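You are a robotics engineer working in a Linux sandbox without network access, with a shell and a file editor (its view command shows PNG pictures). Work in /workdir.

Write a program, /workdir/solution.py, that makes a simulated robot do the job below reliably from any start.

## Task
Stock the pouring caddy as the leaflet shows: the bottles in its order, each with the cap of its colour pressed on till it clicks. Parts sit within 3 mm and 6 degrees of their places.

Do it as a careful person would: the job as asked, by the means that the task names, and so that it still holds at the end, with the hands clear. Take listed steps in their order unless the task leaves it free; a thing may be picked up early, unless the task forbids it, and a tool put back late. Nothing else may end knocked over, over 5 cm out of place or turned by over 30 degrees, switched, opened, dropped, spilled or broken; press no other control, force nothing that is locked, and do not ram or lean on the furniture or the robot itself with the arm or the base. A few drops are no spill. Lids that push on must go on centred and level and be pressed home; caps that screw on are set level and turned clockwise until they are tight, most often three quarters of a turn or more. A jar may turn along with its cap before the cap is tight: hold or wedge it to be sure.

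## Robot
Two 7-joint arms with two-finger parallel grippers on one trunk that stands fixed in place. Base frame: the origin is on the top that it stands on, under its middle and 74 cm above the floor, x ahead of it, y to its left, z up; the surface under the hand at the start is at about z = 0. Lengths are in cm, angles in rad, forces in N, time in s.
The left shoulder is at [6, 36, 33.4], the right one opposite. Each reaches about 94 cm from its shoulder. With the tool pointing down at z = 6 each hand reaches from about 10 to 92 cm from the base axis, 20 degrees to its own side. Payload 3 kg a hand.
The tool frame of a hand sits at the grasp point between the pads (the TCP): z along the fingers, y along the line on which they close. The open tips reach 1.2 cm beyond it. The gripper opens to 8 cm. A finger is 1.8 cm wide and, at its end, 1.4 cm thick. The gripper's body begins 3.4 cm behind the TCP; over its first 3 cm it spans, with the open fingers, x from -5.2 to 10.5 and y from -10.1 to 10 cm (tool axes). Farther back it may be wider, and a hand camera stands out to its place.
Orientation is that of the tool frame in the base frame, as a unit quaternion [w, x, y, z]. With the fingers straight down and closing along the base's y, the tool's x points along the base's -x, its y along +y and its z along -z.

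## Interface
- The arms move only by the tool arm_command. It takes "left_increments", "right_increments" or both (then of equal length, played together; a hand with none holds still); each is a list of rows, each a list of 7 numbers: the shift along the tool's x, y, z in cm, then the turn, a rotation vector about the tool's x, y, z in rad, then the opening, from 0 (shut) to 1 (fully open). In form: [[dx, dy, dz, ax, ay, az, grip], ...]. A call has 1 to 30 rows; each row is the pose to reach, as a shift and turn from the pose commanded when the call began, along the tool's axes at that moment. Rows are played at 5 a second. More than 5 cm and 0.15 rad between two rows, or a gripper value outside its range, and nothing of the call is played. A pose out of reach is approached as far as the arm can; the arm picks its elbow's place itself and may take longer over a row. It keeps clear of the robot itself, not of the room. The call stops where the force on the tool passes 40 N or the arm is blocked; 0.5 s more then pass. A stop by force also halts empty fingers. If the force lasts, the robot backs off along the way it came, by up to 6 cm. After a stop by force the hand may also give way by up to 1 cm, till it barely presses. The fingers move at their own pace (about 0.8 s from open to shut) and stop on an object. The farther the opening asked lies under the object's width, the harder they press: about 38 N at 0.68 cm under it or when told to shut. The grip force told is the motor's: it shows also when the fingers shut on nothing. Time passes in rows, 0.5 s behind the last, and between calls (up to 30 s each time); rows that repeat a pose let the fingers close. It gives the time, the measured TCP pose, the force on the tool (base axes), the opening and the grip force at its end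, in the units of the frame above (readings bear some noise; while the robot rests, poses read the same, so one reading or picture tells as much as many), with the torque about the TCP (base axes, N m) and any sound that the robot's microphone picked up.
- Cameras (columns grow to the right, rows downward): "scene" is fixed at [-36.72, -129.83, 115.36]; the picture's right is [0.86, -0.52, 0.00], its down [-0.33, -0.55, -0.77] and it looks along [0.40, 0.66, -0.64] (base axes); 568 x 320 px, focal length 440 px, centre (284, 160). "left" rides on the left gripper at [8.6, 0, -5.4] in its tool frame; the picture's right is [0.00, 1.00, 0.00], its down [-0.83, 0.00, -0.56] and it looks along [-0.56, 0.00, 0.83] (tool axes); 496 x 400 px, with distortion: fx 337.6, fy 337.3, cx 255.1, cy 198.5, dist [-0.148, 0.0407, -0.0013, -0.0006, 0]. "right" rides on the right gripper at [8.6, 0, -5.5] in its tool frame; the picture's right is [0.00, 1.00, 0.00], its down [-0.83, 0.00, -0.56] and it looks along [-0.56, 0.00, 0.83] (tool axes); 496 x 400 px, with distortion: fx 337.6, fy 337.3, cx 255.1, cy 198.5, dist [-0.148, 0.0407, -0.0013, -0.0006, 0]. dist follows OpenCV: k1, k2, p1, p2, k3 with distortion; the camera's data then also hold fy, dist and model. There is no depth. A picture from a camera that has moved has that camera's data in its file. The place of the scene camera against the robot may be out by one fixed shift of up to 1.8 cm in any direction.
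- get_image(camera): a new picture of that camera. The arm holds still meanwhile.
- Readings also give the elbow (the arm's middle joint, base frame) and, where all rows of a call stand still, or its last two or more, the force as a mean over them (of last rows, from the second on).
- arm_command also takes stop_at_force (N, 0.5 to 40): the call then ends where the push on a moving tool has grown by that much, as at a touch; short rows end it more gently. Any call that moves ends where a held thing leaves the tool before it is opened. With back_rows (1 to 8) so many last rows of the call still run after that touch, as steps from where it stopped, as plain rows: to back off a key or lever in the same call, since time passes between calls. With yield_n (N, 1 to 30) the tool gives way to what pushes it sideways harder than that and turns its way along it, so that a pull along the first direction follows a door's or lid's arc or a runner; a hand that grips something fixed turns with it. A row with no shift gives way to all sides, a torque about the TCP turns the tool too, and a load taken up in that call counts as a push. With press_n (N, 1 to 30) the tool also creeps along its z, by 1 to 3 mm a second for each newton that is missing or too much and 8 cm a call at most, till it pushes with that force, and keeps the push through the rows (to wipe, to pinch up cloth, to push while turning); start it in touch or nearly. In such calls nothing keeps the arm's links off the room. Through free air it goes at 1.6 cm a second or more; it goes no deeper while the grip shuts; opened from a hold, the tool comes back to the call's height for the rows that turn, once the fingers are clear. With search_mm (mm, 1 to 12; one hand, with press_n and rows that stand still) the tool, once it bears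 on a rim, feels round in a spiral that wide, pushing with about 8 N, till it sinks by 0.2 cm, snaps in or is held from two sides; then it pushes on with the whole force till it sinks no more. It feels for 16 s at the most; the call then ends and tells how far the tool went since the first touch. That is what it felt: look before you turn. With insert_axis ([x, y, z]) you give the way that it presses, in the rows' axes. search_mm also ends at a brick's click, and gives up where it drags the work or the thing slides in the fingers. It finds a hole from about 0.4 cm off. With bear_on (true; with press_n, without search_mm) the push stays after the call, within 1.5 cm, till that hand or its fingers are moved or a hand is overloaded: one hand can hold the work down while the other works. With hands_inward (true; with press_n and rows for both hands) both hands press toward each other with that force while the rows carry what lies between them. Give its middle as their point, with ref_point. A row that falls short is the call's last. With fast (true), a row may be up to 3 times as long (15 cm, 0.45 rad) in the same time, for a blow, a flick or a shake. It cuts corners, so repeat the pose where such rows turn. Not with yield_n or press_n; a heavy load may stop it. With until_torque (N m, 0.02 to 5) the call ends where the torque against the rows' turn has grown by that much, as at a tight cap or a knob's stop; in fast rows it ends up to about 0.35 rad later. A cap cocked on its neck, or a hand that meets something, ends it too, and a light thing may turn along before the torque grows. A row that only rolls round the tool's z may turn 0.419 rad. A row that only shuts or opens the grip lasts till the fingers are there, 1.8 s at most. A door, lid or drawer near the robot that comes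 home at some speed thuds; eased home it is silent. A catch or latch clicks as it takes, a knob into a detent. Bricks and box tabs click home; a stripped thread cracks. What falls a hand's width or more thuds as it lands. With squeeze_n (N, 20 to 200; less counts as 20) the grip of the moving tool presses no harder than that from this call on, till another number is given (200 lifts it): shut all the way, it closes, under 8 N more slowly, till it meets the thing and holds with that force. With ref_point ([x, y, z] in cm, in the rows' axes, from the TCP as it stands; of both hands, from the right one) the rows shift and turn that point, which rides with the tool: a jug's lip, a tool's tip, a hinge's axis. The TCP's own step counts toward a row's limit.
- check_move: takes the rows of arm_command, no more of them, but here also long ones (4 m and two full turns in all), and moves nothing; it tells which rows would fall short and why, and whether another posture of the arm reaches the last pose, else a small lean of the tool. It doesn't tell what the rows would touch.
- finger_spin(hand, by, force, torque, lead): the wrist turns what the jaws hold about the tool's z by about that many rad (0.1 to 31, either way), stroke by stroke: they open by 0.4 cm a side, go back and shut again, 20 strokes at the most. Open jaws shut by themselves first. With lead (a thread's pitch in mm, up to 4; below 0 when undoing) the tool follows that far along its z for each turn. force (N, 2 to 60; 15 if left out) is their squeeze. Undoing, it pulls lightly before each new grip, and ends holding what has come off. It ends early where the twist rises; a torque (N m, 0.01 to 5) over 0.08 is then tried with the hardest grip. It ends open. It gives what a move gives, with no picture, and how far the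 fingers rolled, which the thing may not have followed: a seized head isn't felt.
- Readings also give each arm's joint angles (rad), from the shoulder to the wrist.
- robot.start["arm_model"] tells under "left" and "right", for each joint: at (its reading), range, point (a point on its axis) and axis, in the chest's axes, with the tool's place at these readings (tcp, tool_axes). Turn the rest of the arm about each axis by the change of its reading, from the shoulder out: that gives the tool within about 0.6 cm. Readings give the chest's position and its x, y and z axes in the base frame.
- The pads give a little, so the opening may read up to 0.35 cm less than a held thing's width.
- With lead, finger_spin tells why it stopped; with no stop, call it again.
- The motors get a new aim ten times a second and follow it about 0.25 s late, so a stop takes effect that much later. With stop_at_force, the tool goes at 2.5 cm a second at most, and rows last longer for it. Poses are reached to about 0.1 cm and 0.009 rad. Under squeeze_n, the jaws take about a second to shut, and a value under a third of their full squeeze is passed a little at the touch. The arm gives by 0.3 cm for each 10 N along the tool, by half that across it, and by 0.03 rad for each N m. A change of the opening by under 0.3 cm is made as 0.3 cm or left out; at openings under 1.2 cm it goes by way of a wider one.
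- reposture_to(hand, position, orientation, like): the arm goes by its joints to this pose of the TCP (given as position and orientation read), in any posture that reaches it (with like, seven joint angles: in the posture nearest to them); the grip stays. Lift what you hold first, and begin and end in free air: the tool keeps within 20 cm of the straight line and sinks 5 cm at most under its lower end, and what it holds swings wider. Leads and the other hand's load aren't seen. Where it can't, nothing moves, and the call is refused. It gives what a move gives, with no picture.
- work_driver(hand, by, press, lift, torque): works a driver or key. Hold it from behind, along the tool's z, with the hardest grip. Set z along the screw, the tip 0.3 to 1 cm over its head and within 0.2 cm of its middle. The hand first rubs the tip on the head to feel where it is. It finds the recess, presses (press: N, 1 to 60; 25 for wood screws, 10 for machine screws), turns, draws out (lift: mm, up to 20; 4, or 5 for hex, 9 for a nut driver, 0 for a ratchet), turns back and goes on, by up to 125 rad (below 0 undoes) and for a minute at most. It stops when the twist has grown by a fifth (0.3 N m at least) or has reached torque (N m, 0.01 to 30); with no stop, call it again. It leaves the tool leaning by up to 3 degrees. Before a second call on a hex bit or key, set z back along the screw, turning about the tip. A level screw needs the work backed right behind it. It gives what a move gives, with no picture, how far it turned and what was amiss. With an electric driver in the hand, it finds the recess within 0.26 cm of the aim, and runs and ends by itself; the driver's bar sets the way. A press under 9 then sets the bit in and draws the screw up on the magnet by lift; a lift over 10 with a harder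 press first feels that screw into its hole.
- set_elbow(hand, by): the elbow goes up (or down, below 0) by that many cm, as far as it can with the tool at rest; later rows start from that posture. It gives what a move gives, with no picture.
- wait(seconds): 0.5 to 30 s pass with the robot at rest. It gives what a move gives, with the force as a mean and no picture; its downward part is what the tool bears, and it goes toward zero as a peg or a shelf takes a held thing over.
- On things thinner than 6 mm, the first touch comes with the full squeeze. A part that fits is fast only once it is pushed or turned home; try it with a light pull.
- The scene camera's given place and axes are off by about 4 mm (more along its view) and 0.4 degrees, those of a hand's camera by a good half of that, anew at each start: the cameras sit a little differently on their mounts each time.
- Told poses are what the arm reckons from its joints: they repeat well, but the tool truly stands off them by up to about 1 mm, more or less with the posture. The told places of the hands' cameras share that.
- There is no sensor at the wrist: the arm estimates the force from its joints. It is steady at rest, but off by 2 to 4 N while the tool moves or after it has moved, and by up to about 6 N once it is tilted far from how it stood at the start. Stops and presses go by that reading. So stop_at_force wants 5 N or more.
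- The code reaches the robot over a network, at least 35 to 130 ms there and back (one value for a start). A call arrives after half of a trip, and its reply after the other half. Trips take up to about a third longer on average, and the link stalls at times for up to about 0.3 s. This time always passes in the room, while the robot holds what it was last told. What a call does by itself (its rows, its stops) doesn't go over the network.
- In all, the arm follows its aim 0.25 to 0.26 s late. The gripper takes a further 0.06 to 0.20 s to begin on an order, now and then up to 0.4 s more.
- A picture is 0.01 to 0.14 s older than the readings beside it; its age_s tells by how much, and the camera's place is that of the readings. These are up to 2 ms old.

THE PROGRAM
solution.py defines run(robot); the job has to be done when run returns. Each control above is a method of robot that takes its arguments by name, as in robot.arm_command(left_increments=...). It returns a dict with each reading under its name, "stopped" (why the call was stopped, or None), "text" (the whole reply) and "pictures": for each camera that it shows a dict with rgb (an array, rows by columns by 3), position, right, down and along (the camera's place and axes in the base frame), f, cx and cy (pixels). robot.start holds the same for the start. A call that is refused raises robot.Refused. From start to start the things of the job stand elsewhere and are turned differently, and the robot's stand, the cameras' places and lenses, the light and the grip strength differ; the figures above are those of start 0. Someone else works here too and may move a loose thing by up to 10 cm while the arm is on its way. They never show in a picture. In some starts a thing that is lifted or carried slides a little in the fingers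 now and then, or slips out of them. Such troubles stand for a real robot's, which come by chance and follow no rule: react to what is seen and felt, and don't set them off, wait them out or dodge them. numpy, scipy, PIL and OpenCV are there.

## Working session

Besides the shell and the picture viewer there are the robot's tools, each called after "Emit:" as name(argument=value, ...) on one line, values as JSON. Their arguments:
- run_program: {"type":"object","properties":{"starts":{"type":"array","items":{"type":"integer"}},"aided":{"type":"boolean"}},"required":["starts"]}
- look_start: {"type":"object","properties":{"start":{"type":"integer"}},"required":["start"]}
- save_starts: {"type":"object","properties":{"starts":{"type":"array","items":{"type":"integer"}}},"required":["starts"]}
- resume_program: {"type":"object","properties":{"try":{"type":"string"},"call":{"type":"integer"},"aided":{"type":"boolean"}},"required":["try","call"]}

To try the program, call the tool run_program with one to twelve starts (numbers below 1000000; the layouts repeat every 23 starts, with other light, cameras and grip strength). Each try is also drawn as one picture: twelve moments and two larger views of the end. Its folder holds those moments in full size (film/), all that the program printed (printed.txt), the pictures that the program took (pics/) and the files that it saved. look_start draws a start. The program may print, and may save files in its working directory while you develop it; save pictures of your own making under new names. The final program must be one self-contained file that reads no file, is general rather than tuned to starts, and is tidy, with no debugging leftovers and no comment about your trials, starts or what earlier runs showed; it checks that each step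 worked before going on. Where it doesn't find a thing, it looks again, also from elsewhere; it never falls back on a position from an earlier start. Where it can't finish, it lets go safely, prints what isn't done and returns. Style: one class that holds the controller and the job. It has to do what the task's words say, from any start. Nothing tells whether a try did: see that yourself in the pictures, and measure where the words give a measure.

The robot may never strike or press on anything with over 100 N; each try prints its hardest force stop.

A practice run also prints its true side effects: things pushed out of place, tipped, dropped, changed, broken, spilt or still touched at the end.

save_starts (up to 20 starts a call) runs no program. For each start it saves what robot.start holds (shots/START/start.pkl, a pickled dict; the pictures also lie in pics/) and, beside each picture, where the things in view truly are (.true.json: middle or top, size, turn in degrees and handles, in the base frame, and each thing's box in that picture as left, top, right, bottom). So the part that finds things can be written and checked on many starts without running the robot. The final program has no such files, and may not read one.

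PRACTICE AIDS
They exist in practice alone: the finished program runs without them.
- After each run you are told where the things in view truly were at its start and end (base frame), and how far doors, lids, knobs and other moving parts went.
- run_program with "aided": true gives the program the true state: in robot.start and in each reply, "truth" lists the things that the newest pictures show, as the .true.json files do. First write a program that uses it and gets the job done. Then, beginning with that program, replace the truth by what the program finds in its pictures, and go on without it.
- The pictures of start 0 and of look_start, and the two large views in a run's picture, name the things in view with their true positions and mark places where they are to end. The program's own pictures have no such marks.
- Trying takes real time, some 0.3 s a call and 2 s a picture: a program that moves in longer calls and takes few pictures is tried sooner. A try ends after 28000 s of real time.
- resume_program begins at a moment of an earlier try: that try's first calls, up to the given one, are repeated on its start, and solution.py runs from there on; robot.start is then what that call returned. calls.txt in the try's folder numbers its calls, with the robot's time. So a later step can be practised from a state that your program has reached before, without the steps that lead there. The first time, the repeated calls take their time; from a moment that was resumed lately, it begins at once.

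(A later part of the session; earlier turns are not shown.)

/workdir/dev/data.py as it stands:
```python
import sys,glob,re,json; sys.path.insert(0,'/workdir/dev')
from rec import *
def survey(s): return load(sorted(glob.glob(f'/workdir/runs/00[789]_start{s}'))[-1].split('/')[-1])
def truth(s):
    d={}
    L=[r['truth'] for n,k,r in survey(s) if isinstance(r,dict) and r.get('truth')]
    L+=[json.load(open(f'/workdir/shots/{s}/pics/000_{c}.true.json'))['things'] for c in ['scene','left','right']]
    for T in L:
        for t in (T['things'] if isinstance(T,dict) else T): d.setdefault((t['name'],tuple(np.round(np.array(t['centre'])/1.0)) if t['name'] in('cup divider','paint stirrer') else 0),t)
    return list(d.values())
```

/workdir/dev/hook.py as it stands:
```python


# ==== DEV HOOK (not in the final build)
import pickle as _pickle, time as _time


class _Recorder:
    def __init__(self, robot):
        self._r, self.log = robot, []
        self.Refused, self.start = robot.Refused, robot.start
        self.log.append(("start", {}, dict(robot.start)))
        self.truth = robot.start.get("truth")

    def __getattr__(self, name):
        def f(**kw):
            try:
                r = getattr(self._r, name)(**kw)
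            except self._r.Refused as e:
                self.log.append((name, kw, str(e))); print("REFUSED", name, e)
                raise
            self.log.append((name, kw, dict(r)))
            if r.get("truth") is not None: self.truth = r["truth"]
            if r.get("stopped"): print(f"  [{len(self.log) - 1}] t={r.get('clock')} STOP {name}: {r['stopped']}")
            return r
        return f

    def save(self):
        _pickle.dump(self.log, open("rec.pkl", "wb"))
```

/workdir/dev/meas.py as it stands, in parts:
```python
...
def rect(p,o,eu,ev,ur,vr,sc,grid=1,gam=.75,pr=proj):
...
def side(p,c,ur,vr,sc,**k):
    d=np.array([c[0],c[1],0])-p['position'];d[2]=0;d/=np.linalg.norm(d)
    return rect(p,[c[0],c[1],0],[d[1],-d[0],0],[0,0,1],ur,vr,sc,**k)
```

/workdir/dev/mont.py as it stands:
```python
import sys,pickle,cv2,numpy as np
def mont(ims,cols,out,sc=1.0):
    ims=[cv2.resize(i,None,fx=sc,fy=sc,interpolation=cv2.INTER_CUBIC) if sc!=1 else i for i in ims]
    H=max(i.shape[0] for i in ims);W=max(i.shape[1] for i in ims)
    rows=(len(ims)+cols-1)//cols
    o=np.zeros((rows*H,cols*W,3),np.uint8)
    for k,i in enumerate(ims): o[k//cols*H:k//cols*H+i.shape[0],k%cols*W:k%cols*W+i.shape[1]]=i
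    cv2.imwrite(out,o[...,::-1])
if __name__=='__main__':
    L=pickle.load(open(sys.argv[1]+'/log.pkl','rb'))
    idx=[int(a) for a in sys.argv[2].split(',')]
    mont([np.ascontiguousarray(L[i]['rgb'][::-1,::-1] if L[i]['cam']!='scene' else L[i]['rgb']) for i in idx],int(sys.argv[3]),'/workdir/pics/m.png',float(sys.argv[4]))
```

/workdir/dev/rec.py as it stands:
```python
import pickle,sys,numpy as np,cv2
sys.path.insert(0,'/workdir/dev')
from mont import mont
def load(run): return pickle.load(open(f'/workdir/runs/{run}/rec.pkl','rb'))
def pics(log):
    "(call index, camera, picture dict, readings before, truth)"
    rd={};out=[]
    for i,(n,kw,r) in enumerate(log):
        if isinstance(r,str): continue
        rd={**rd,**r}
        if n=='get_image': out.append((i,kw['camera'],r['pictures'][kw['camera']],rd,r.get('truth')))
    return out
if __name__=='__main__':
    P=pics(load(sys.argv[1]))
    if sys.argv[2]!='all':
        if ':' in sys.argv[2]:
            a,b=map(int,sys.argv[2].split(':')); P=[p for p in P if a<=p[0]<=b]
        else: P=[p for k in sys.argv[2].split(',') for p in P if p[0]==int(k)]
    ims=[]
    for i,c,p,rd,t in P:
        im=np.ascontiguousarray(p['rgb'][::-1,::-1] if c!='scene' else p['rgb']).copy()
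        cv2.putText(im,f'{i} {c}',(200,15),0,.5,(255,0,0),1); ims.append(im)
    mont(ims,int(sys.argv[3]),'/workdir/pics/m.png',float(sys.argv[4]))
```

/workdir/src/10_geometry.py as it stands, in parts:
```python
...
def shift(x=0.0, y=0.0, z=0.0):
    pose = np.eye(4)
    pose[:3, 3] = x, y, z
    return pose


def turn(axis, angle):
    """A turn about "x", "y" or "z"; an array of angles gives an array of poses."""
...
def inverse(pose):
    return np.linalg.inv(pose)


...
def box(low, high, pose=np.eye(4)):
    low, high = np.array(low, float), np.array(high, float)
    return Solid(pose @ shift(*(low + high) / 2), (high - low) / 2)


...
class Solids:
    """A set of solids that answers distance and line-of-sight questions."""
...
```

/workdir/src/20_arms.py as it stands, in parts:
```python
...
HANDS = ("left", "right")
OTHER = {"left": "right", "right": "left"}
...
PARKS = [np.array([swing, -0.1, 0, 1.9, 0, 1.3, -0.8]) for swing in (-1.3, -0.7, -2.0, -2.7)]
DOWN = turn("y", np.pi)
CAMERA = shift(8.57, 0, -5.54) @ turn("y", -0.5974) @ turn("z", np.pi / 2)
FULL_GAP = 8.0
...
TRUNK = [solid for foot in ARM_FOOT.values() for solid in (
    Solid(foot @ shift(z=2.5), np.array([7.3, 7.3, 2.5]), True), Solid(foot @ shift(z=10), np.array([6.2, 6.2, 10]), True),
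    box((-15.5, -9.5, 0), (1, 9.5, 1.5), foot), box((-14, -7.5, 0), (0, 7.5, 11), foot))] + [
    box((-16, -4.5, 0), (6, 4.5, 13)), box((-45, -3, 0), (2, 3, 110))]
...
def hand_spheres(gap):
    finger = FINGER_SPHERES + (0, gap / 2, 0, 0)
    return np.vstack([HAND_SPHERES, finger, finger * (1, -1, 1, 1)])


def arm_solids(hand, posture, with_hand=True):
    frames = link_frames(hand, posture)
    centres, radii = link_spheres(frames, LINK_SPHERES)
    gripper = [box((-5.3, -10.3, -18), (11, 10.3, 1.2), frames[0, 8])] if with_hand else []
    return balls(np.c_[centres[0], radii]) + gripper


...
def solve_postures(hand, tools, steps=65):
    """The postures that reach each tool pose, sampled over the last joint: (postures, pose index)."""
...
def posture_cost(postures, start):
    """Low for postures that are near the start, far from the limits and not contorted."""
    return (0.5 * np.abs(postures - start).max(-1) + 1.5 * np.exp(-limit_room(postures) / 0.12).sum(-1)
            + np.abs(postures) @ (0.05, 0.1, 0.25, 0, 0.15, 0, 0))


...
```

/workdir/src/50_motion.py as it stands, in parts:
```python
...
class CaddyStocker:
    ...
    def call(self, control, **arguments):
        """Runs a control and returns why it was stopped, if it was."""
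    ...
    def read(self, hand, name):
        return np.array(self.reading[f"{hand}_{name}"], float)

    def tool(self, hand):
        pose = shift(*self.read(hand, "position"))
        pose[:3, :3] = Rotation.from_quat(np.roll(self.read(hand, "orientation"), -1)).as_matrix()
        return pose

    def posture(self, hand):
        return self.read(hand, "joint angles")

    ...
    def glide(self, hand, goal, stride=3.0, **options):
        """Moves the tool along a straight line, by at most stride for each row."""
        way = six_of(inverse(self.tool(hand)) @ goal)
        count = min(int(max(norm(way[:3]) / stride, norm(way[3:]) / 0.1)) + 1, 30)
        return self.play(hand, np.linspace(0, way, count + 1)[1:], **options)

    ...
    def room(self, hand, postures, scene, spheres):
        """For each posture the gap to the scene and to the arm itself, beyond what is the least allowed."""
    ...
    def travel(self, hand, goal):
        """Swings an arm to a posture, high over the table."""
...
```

View /workdir/pics/m.png

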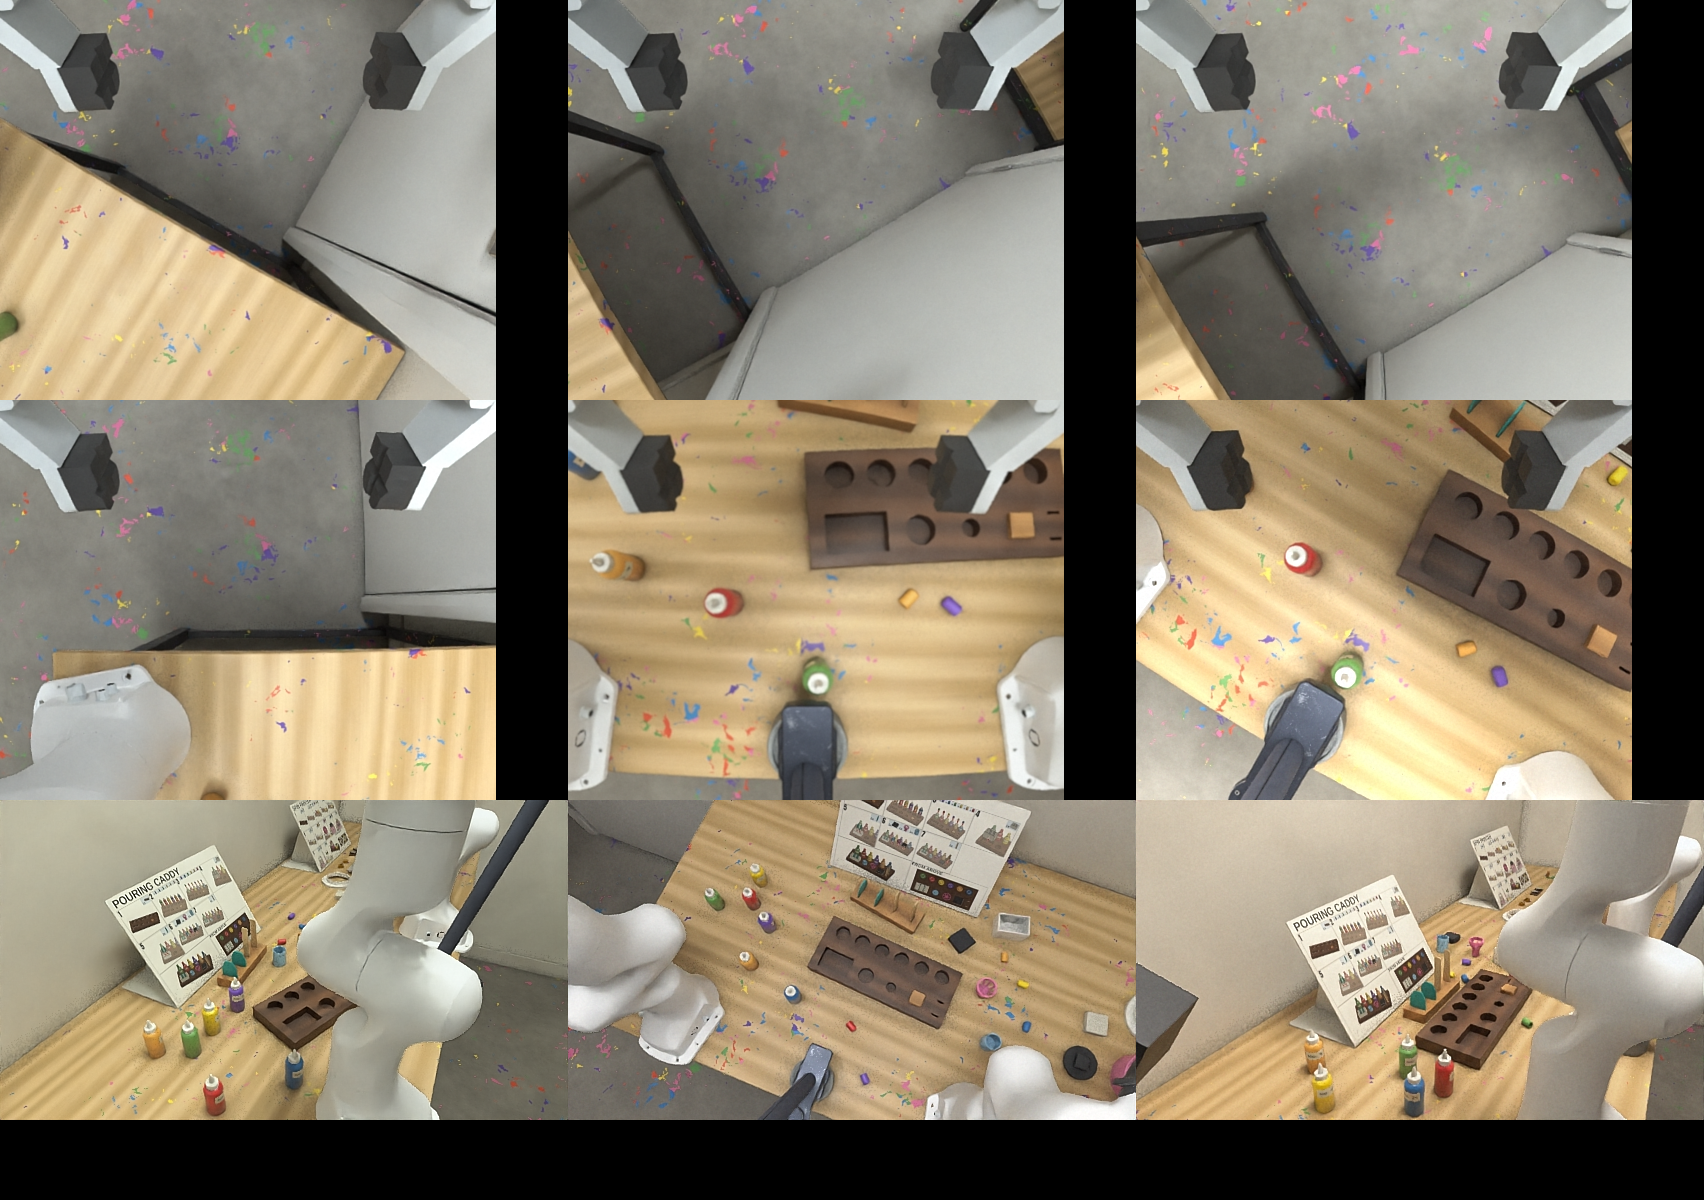

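```bash
cd /workdir
cat > dev/x_side.py <<'E'
np.set_printoptions(precision=2, suppress=True, linewidth=200)
class Dev(CaddyStocker):
    def __init__(self, robot):
        self.robot=robot; self.reading=dict(robot.start); self.opening=dict.fromkeys(HANDS,FULL_GAP)
    def spheres(self,hand): return hand_spheres(self.opening[hand])
    def scene(self,hand,crossing=False):
        o=OTHER[hand]
        return Solids(TRUNK+arm_solids(o,self.posture(o))+[box((-50,-200,-20),(100,200,6.5)),box((-50,-25,0),(100,200,12.5)),box((70,-200,0),(100,200,200)),box((50,46,0),(100,200,200)),
          box((0,-23,0),(20,23,35),shift(52,-13,0)@turn('y',0.45))])
    def view(self,hand,target,dist,slant,heads):
        cams=np.array([shift(*target)@turn('z',h)@turn('y',-slant)@shift(z=dist)@DOWN@turn('z',np.pi/2+r) for h in heads for r in (0,)])
        tools=cams@inverse(CAMERA)
        Q,I=solve_postures(hand,tools)
        if not len(Q): print('no ik',target); return
        c=posture_cost(Q,self.posture(hand))
        o=np.argsort(c)[:600]
        ok=self.room(hand,Q[o],self.scene(hand),self.spheres(hand))>1
        if not ok.any(): print('no view',target); return
        self.travel(hand,Q[o[ok][0]])
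        self.call('wait',seconds=0.5); self.call('get_image',camera=hand)
    def go(self):
        for h in HANDS:
            T=self.tool(h); G=T.copy(); G[2,3]=39; self.glide(h,G); G[0,3]=min(G[0,3],46); self.glide(h,G)
        self.travel('left',PARKS[0])
        r=np.radians
        for a in [((36.5,-51.3,3),17,0.95,r([60,90])),((36.5,-51.3,3),17,0.95,r([-30,0])),((36.5,-51.3,3),17,0.3,r([0])),((22.9,-36.1,3),17,0.9,r([60,90])),((36.5,-40.5,3),17,0.7,r([0])),((36.5,-40.5,3),17,0.0,r([0])),((36.5,-40.5,3),17,0.7,r([90])),
                  ((49.7,-40.7,1),17,0.8,r([20])),((19,-21,1),22,0.7,r([-90,90])),((17.6,-36.5,1),17,0.8,r([-90,90])),((0,0,6),28,1.0,r([90,100,110,120])),((0,0,6),28,0.9,r([150,160,170,180])),((6,36,8),45,1.1,r([90,100,110])),((6,36,5),35,0.8,r([100,110,120])),
                  ((58,-34,13),40,1.1,r([90])),((30,-85,3),35,0.9,r([-90,-60]))]:
            self.view('right',*a)
        self.travel('right',PARKS[0])
        for a in [((46,-9,5),22,0.8,r([-90,-80,-70])),((46,-18,7),24,0.8,r([-60,-50])),((46,-14,6),24,0.7,r([0])),((58,8,13),30,1.1,r([-90,-80])),((39.9,11,6),20,1.0,r([0,-20,20])),((6,36,4),30,0.6,r([-90,-100,-120,-140]))]:
            self.view('left',*a)
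def run(robot):
    rec=_Recorder(robot)
    try: Dev(rec).go()
    finally: rec.save()
E
cat src/10_geometry.py src/20_arms.py src/50_motion.py dev/hook.py dev/x_side.py > solution.py && python3 -c "import solution"
```

```text
(no output)
```

Emit:
run_program(starts=[0], aided=true)

```text
start 0: the program crashed; ended at 34 s after 23 calls; force stops 0; side effects: none; picture: runs/010_start0/film.png
truly, at the start (base frame, cm): pouring caddy middle [30.7, -13.7, 2.1], turned -90.0 degrees; red paint bottle middle [39.9, 11.0, 4.9], turned 43.0 degrees; orange paint bottle middle [15.9, 25.6, 4.9], turned 33.0 degrees; yellow paint bottle middle [11.2, -7.7, 4.9], turned 166.0 degrees; blue paint bottle middle [50.0, 13.9, 4.9], turned -147.0 degrees; purple paint bottle middle [46.5, 5.3, 4.9], turned -58.0 degrees; split cup middle [36.5, -40.5, 2.5], turned -97.0 degrees; cup divider middle [46.3, -6.3, 3.8], turned -92.0 degrees; paint stirrer middle [46.0, -16.1, 6.3], turned -2.0 degrees; cup divider middle [46.2, -11.3, 3.8], turned -92.0 degrees; paint stirrer middle [45.9, -21.1, 6.3], turned -2.0 degrees; measuring cup middle [22.9, -36.1, 2.4], turned 179.0 degrees; flower strainer middle [36.5, -51.3, 2.7], turned 116.0 degrees; small black canvas middle [49.7, -40.7, 0.9], turned 44.0 degrees; red spout cap middle [17.6, -36.5, 0.9], turned -107.0 degrees; orange spout cap middle [45.7, -26.6, 0.9], turned -130.0 degrees
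truly, at the end (base frame, cm): pouring caddy middle [30.7, -13.7, 2.1], turned -90.0 degrees; red paint bottle middle [39.9, 11.0, 4.9], turned 43.0 degrees; orange paint bottle middle [15.9, 25.6, 4.9], turned 33.0 degrees; green paint bottle middle [23.1, 21.8, 4.9], turned -37.0 degrees; blue paint bottle middle [50.0, 13.9, 4.9], turned -147.0 degrees; purple paint bottle middle [46.5, 5.3, 4.9], turned -58.0 degrees; split cup middle [36.5, -40.5, 2.5], turned -97.0 degrees; cup divider middle [46.3, -6.3, 3.8], turned -92.0 degrees; paint stirrer middle [46.0, -16.1, 6.3], turned -2.0 degrees; cup divider middle [46.2, -11.3, 3.8], turned -92.0 degrees; paint stirrer middle [45.9, -21.1, 6.3], turned -2.0 degrees; measuring cup middle [22.9, -36.1, 2.4], turned 179.0 degrees; flower strainer middle [36.5, -51.3, 2.7], turned 116.0 degrees; small black canvas middle [49.7, -40.7, 0.9], turned 44.0 degrees; red spout cap middle [17.6, -36.5, 0.9], turned -107.0 degrees; orange spout cap middle [45.7, -26.6, 0.9], turned -130.0 degrees
REFUSED reposture_to it found no way there; nothing moved
Traceback (most recent call last):
  File "solution.py", line 293, in call
    reply = getattr(self.robot, control)(**arguments)
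  File "solution.py", line 400, in f
    r = getattr(self._r, name)(**kw)
Refused: it found no way there; nothing moved

The above exception was the direct cause of the following exception:

Traceback (most recent call last):
  File "solution.py", line 446, in run
    try: Dev(rec).go()
         ~~~~~~~~~~~^^
  File "solution.py", line 440, in go
    self.view('right',*a)
    ~~~~~~~~~^^^^^^^^^^^^
  File "solution.py", line 430, in view
    self.travel(hand,Q[o[ok][0]])
    ~~~~~~~~~~~^^^^^^^^^^^^^^^^^^
  File "solution.py", line 380, in travel
    stopped = self.call("reposture_to", hand=hand, position=pose[:3, 3].tolist(), like=posture.tolist(),
  File "solution.py", line 295, in call
    raise Setback(f"{control} was refused: {refusal}") from refusal
<run_path>.Setback: reposture_to was refused: it found no way there; nothing moved
```

```bash
cd /workdir && python3 dev/rec.py $(ls runs | tail -1) all 5 0.85
```

```text
(no output)
```

View /workdir/pics/m.png

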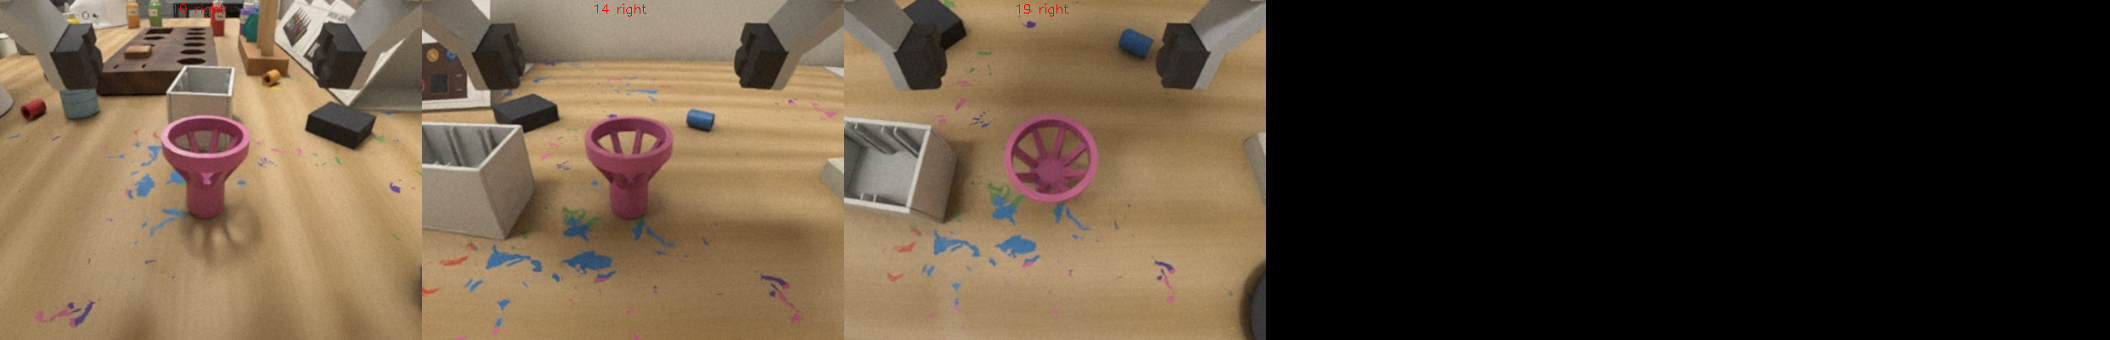

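```bash
cd /workdir && cat > dev/t7.py <<'E'
from data import *
exec(open('src/10_geometry.py').read()); exec(open('src/20_arms.py').read())
np.set_printoptions(precision=2,suppress=True,linewidth=200)
L=load(sys.argv[1])
for i,(n,kw,rp) in enumerate(L):
    if n=='reposture_to':
        h=kw['hand']; print(i,h,np.array(kw['position']),np.array(kw['like']),'->',rp if isinstance(rp,str) else (np.array(rp[h+'_joint angles'])-kw['like'],rp['clock']))
E
python3 dev/t7.py 010_start0
```

```text
5 left [42.62 43.1  87.52] [-0.18 -0.72  0.03  1.79 -0.21  0.95 -0.41] -> (array([ 0.01,  0.  , -0.  , -0.  , -0.01,  0.  ,  0.  ]), 7.8)
6 left [42.94 70.53 66.71] [-0.74 -0.41  0.01  1.84 -0.1   1.13 -0.61] -> (array([-0.01, -0.  ,  0.  ,  0.  ,  0.  , -0.  , -0.  ]), 9.6)
7 left [20.44 88.01 44.64] [-1.3 -0.1  0.   1.9  0.   1.3 -0.8] -> (array([ 0.  , -0.  , -0.  ,  0.  ,  0.  , -0.01, -0.  ]), 11.5)
8 right [ 36.5  -55.17  10.65] [-0.25  0.04 -0.38  2.69  0.48  0.68 -2.62] -> (array([-0.04, -0.  ,  0.04,  0.  ,  0.  , -0.01, -0.  ]), 15.5)
11 right [ 38.55 -52.72  11.09] [-0.3  -0.03 -0.18  2.81  1.14  0.39 -2.36] -> (array([ 0.08,  0.  , -0.08, -0.  ,  0.01, -0.  , -0.01]), 18.5)
12 right [ 32.63 -51.3   10.65] [-0.3  -0.1  -0.02  2.92  1.8   0.11 -2.1 ] -> (array([ 0., -0., -0.,  0., -0.,  0., -0.]), 20.2)
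15 right [ 39.29 -49.95  11.53] [-0.34 -0.06 -0.01  2.84  1.14  0.32 -1.49] -> (array([ 0.03, -0.  , -0.03,  0.  , -0.  ,  0.  ,  0.  ]), 23.3)
16 right [ 40.47 -48.42  11.48] [-0.39 -0.02  0.01  2.76  0.48  0.52 -0.87] -> (array([ 0.03, -0.  , -0.03,  0.  , -0.  , -0.  , -0.  ]), 25.0)
17 right [ 38.05 -51.3   11.43] [-0.44  0.02  0.03  2.68 -0.18  0.73 -0.26] -> (array([ 0.06,  0.  , -0.06, -0.  , -0.  ,  0.  ,  0.  ]), 26.7)
20 right [ 43.59 -56.43  14.03] [-0.5   0.   -0.02  2.69 -0.92  0.36 -0.07] -> (array([ 0.08,  0.  , -0.08, -0.  ,  0.  ,  0.  , -0.  ]), 29.8)
21 right [ 44.31 -52.42  15.46] [-0.62 -0.01  0.01  2.7  -1.66 -0.    0.12] -> (array([ 0.16, -0.  , -0.16, -0.  , -0.03,  0.01,  0.03]), 31.7)
22 right [ 34.84 -47.23  15.01] [-0.75 -0.03  0.03  2.7  -2.39 -0.36  0.31] -> (array([ 0.04, -0.  , -0.04,  0.01,  0.02,  0.  , -0.02]), 33.5)
23 right [ 22.9  -39.58  10.83] [-0.8   0.09  0.07  2.86 -2.63 -0.46  0.35] -> it found no way there; nothing moved
```

```bash
cd /workdir && python3 - <<'E'
s=open('dev/x_side.py').read()
s=s.replace("        self.travel(hand,Q[o[ok][0]])\n","""        for k in o[ok][:60:12]:
            try: self.travel(hand,Q[k]); break
            except Setback as e: print(target,Q[k],e)
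""").replace("((36.5,-51.3,3),17,0.95,r([60,90])),((36.5,-51.3,3),17,0.95,r([-30,0])),((36.5,-51.3,3),17,0.3,r([0])),((22.9,-36.1,3),17,0.9,r([60,90]))","((22.9,-36.1,3),17,0.8,r([-90,-120,120,180]))")
open('dev/x_side.py','w').write(s)
E
cat src/10_geometry.py src/20_arms.py src/50_motion.py dev/hook.py dev/x_side.py > solution.py && python3 -c "import solution"
```

```text
(no output)
```

Emit:
run_program(starts=[0], aided=true)

```text
start 0: the program ran to its end; ended at 129 s after 87 calls; force stops 0; side effects: none; picture: runs/011_start0/film.png
truly, at the start (base frame, cm): pouring caddy middle [30.7, -13.7, 2.1], turned -90.0 degrees; red paint bottle middle [39.9, 11.0, 4.9], turned 43.0 degrees; orange paint bottle middle [15.9, 25.6, 4.9], turned 33.0 degrees; yellow paint bottle middle [11.2, -7.7, 4.9], turned 166.0 degrees; blue paint bottle middle [50.0, 13.9, 4.9], turned -147.0 degrees; purple paint bottle middle [46.5, 5.3, 4.9], turned -58.0 degrees; split cup middle [36.5, -40.5, 2.5], turned -97.0 degrees; cup divider middle [46.3, -6.3, 3.8], turned -92.0 degrees; paint stirrer middle [46.0, -16.1, 6.3], turned -2.0 degrees; cup divider middle [46.2, -11.3, 3.8], turned -92.0 degrees; paint stirrer middle [45.9, -21.1, 6.3], turned -2.0 degrees; measuring cup middle [22.9, -36.1, 2.4], turned 179.0 degrees; flower strainer middle [36.5, -51.3, 2.7], turned 116.0 degrees; small black canvas middle [49.7, -40.7, 0.9], turned 44.0 degrees; red spout cap middle [17.6, -36.5, 0.9], turned -107.0 degrees; orange spout cap middle [45.7, -26.6, 0.9], turned -130.0 degrees
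truly, at the end (base frame, cm): pouring caddy middle [30.7, -13.7, 2.1], turned -90.0 degrees; red paint bottle middle [39.9, 11.0, 4.9], turned 43.0 degrees; orange paint bottle middle [15.9, 25.6, 4.9], turned 33.0 degrees; green paint bottle middle [23.1, 21.8, 4.9], turned -37.0 degrees; blue paint bottle middle [50.0, 13.9, 4.9], turned -147.0 degrees; purple paint bottle middle [46.5, 5.3, 4.9], turned -58.0 degrees; split cup middle [36.5, -40.5, 2.5], turned -97.0 degrees; cup divider middle [46.3, -6.3, 3.8], turned -92.0 degrees; paint stirrer middle [46.0, -16.1, 6.3], turned -2.0 degrees; cup divider middle [46.2, -11.3, 3.8], turned -92.0 degrees; paint stirrer middle [45.9, -21.1, 6.3], turned -2.0 degrees; measuring cup middle [24.0, -45.0, 2.4], turned 178.0 degrees; flower strainer middle [36.5, -51.3, 2.7], turned 116.0 degrees; small black canvas middle [49.7, -40.7, 0.9], turned 44.0 degrees; red spout cap middle [17.6, -36.5, 0.9], turned -107.0 degrees; yellow spout cap middle [15.4, -46.0, 0.9], turned 176.0 degrees
REFUSED reposture_to it found no way there; nothing moved
(36.5, -40.5, 3) [ 0.93 -0.65 -1.49  2.9  -1.05  0.65 -1.14] reposture_to was refused: it found no way there; nothing moved
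no view (19, -21, 1)
no ik (17.6, -36.5, 1)
(0, 0, 6) [ 2.13 -0.49  0.1   2.97  2.6  -0.39 -2.01] no free way for the right arm
REFUSED reposture_to it found no way there; nothing moved
(6, 36, 5) [ 0.48  0.24  0.96  2.14 -0.11  0.7  -0.61] reposture_to was refused: it found no way there; nothing moved
no ik (6, 36, 4)
```

```bash
cd /workdir && python3 dev/rec.py $(ls runs | tail -1) all 5 0.85
```

```text
(no output)
```

View /workdir/pics/m.png

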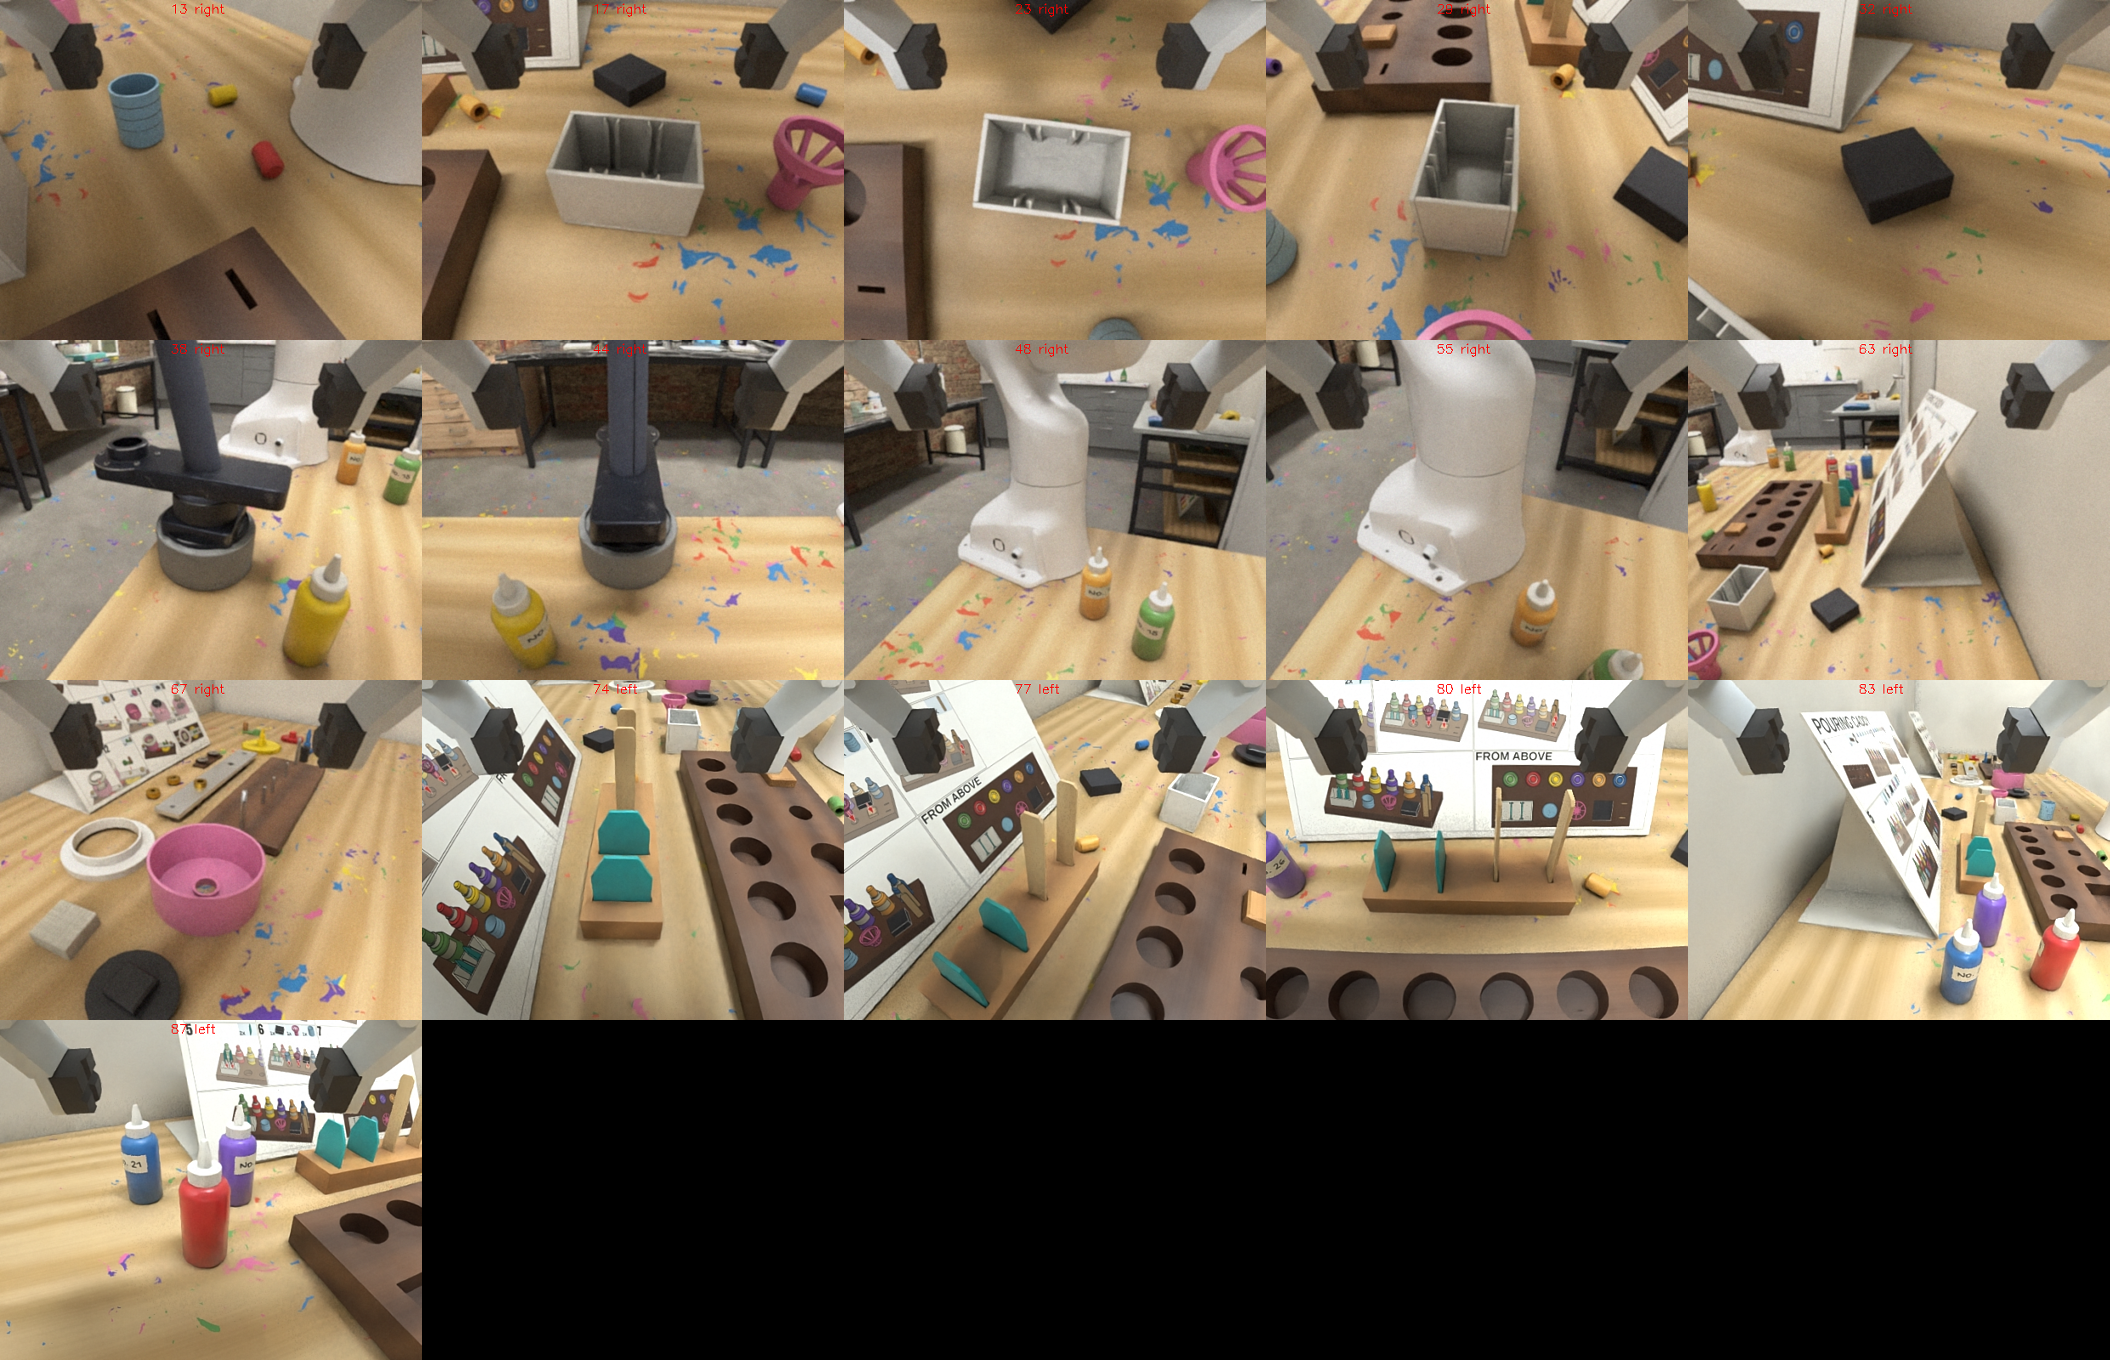

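```bash
cd /workdir && cat > dev/t8.py <<'E'
from data import *
from meas import *
P={p[0]:p[2] for p in pics(load('011_start0'))}; P0={p[0]:p[2] for p in pics(load('010_start0'))}
ims=[rect(P[38],[0,-3,0],[1,0,0],[0,0,1],(-16,14),(-3,24),20,grid=2),
rect(P[44],[5,0,0],[0,1,0],[0,0,1],(-15,15),(-3,24),20,grid=2),
rect(P[48],[0,36,0],[1,0,0],[0,0,1],(-16,24),(-3,33),15,grid=2),
rect(P[63],[0,-34.5,0],[1,0,0],[0,0,1],(44,84),(-3,33),15,grid=2),
side(P0[14],(36.5,-51.3),(-4,4),(-1.5,6.5),68,grid=.5),side(P[87],(39.9,11),(-6,6),(-1,11),45,grid=1)]
mont(ims,3,'pics/m.png',1)
E
python3 dev/t8.py; python3 dev/t7.py 011_start0 | grep -B1 "no way"
```

```text
24 right [ 39.83 -49.77  16.98] [ 0.5  -0.23 -0.83  2.69 -0.54  0.86 -0.61] -> (array([-0.04,  0.01,  0.04,  0.01,  0.01, -0.01, -0.01]), 38.2)
25 right [ 36.5  -42.36  11.37] [ 0.93 -0.65 -1.49  2.9  -1.05  0.65 -1.14] -> it found no way there; nothing moved
--
50 right [42.18 20.1  42.56] [ 0.31  0.12  0.7   1.85  0.01  0.75 -0.87] -> (array([ 0.01,  0.  , -0.01, -0.  ,  0.  ,  0.  ,  0.  ]), 73.2)
51 right [13.8  22.49 25.68] [ 0.48  0.24  0.96  2.14 -0.11  0.7  -0.61] -> it found no way there; nothing moved
```

View /workdir/pics/m.png

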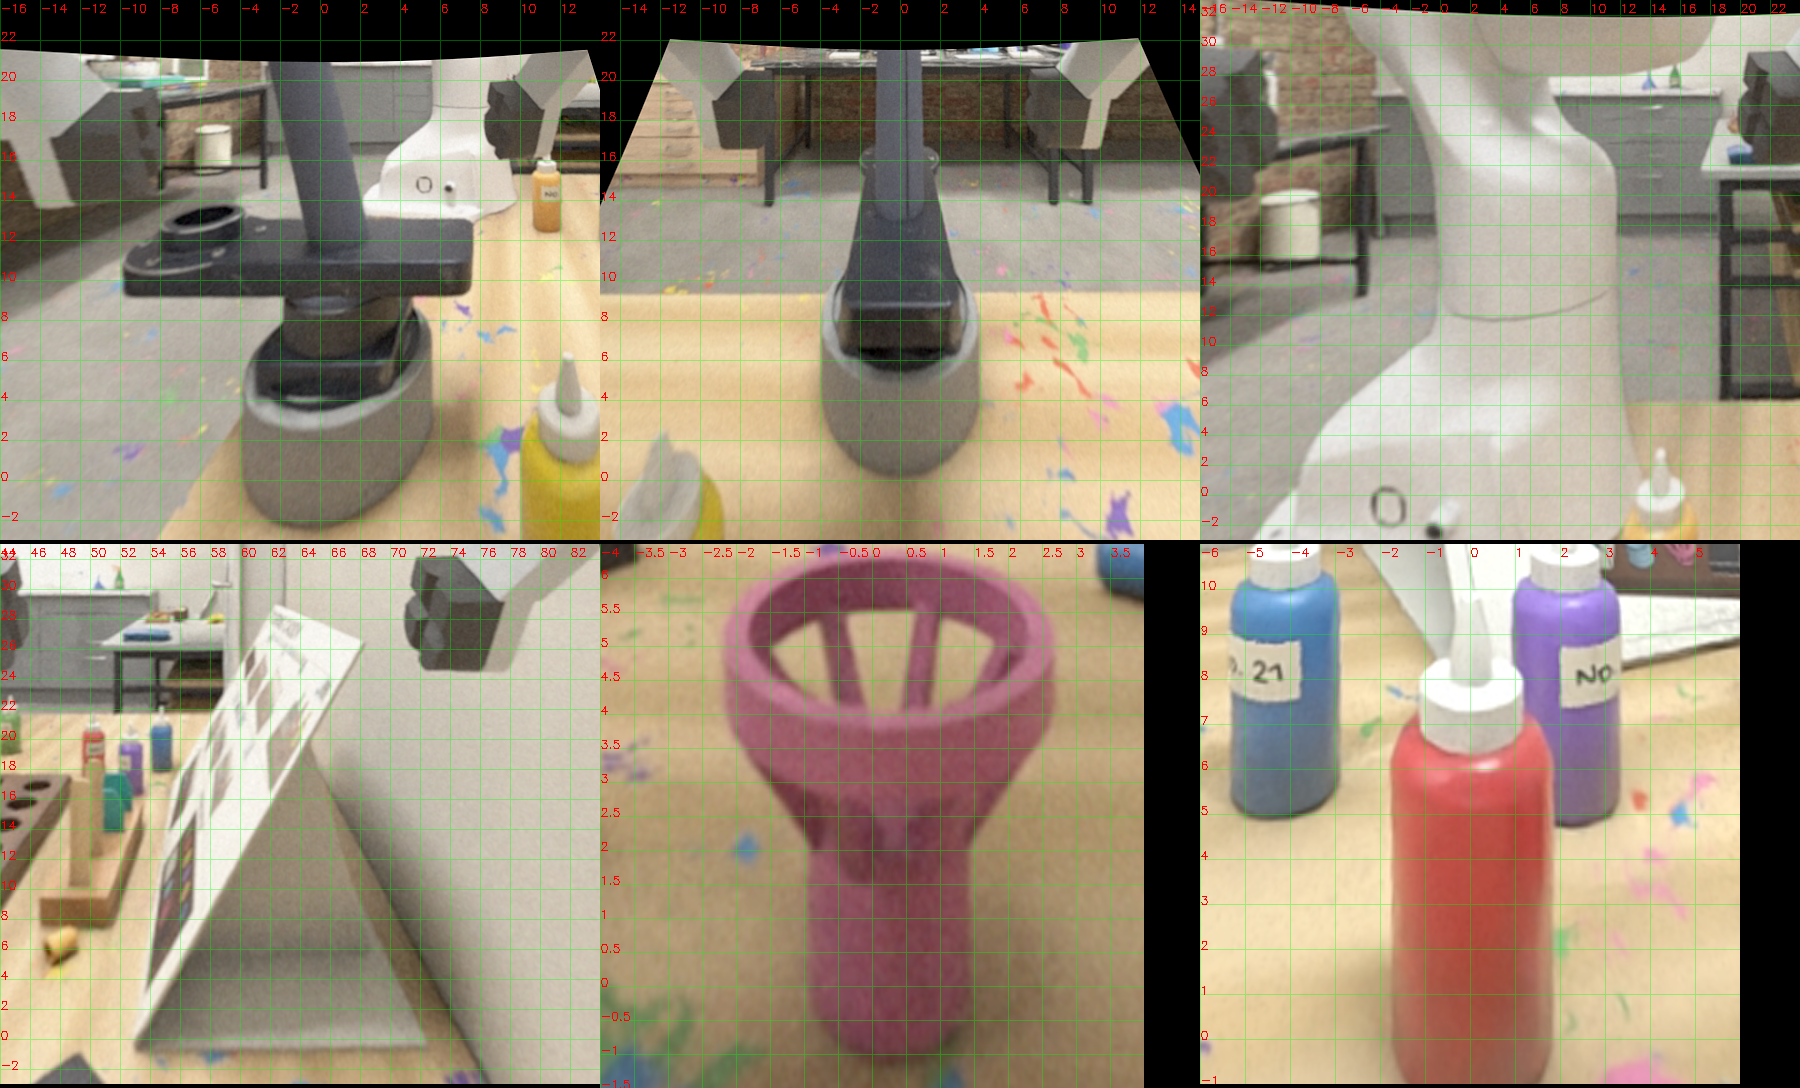

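```bash
cd /workdir
cat > dev/t9.py <<'E'
from data import *
ims=[]
for s in (0,5,12):
  for h in('left','right'):
    A=np.array([p[2]['rgb'] for p in pics(survey(s)) if p[1]==h]).astype(float)
    m=A.mean(0)[::-1,::-1]; ims.append(np.hstack([m[10:130,20:140],m[10:130,340:460]]).astype(np.uint8))
mont(ims,2,'pics/m.png',4)
E
python3 dev/t9.py
```

```text
(no output)
```

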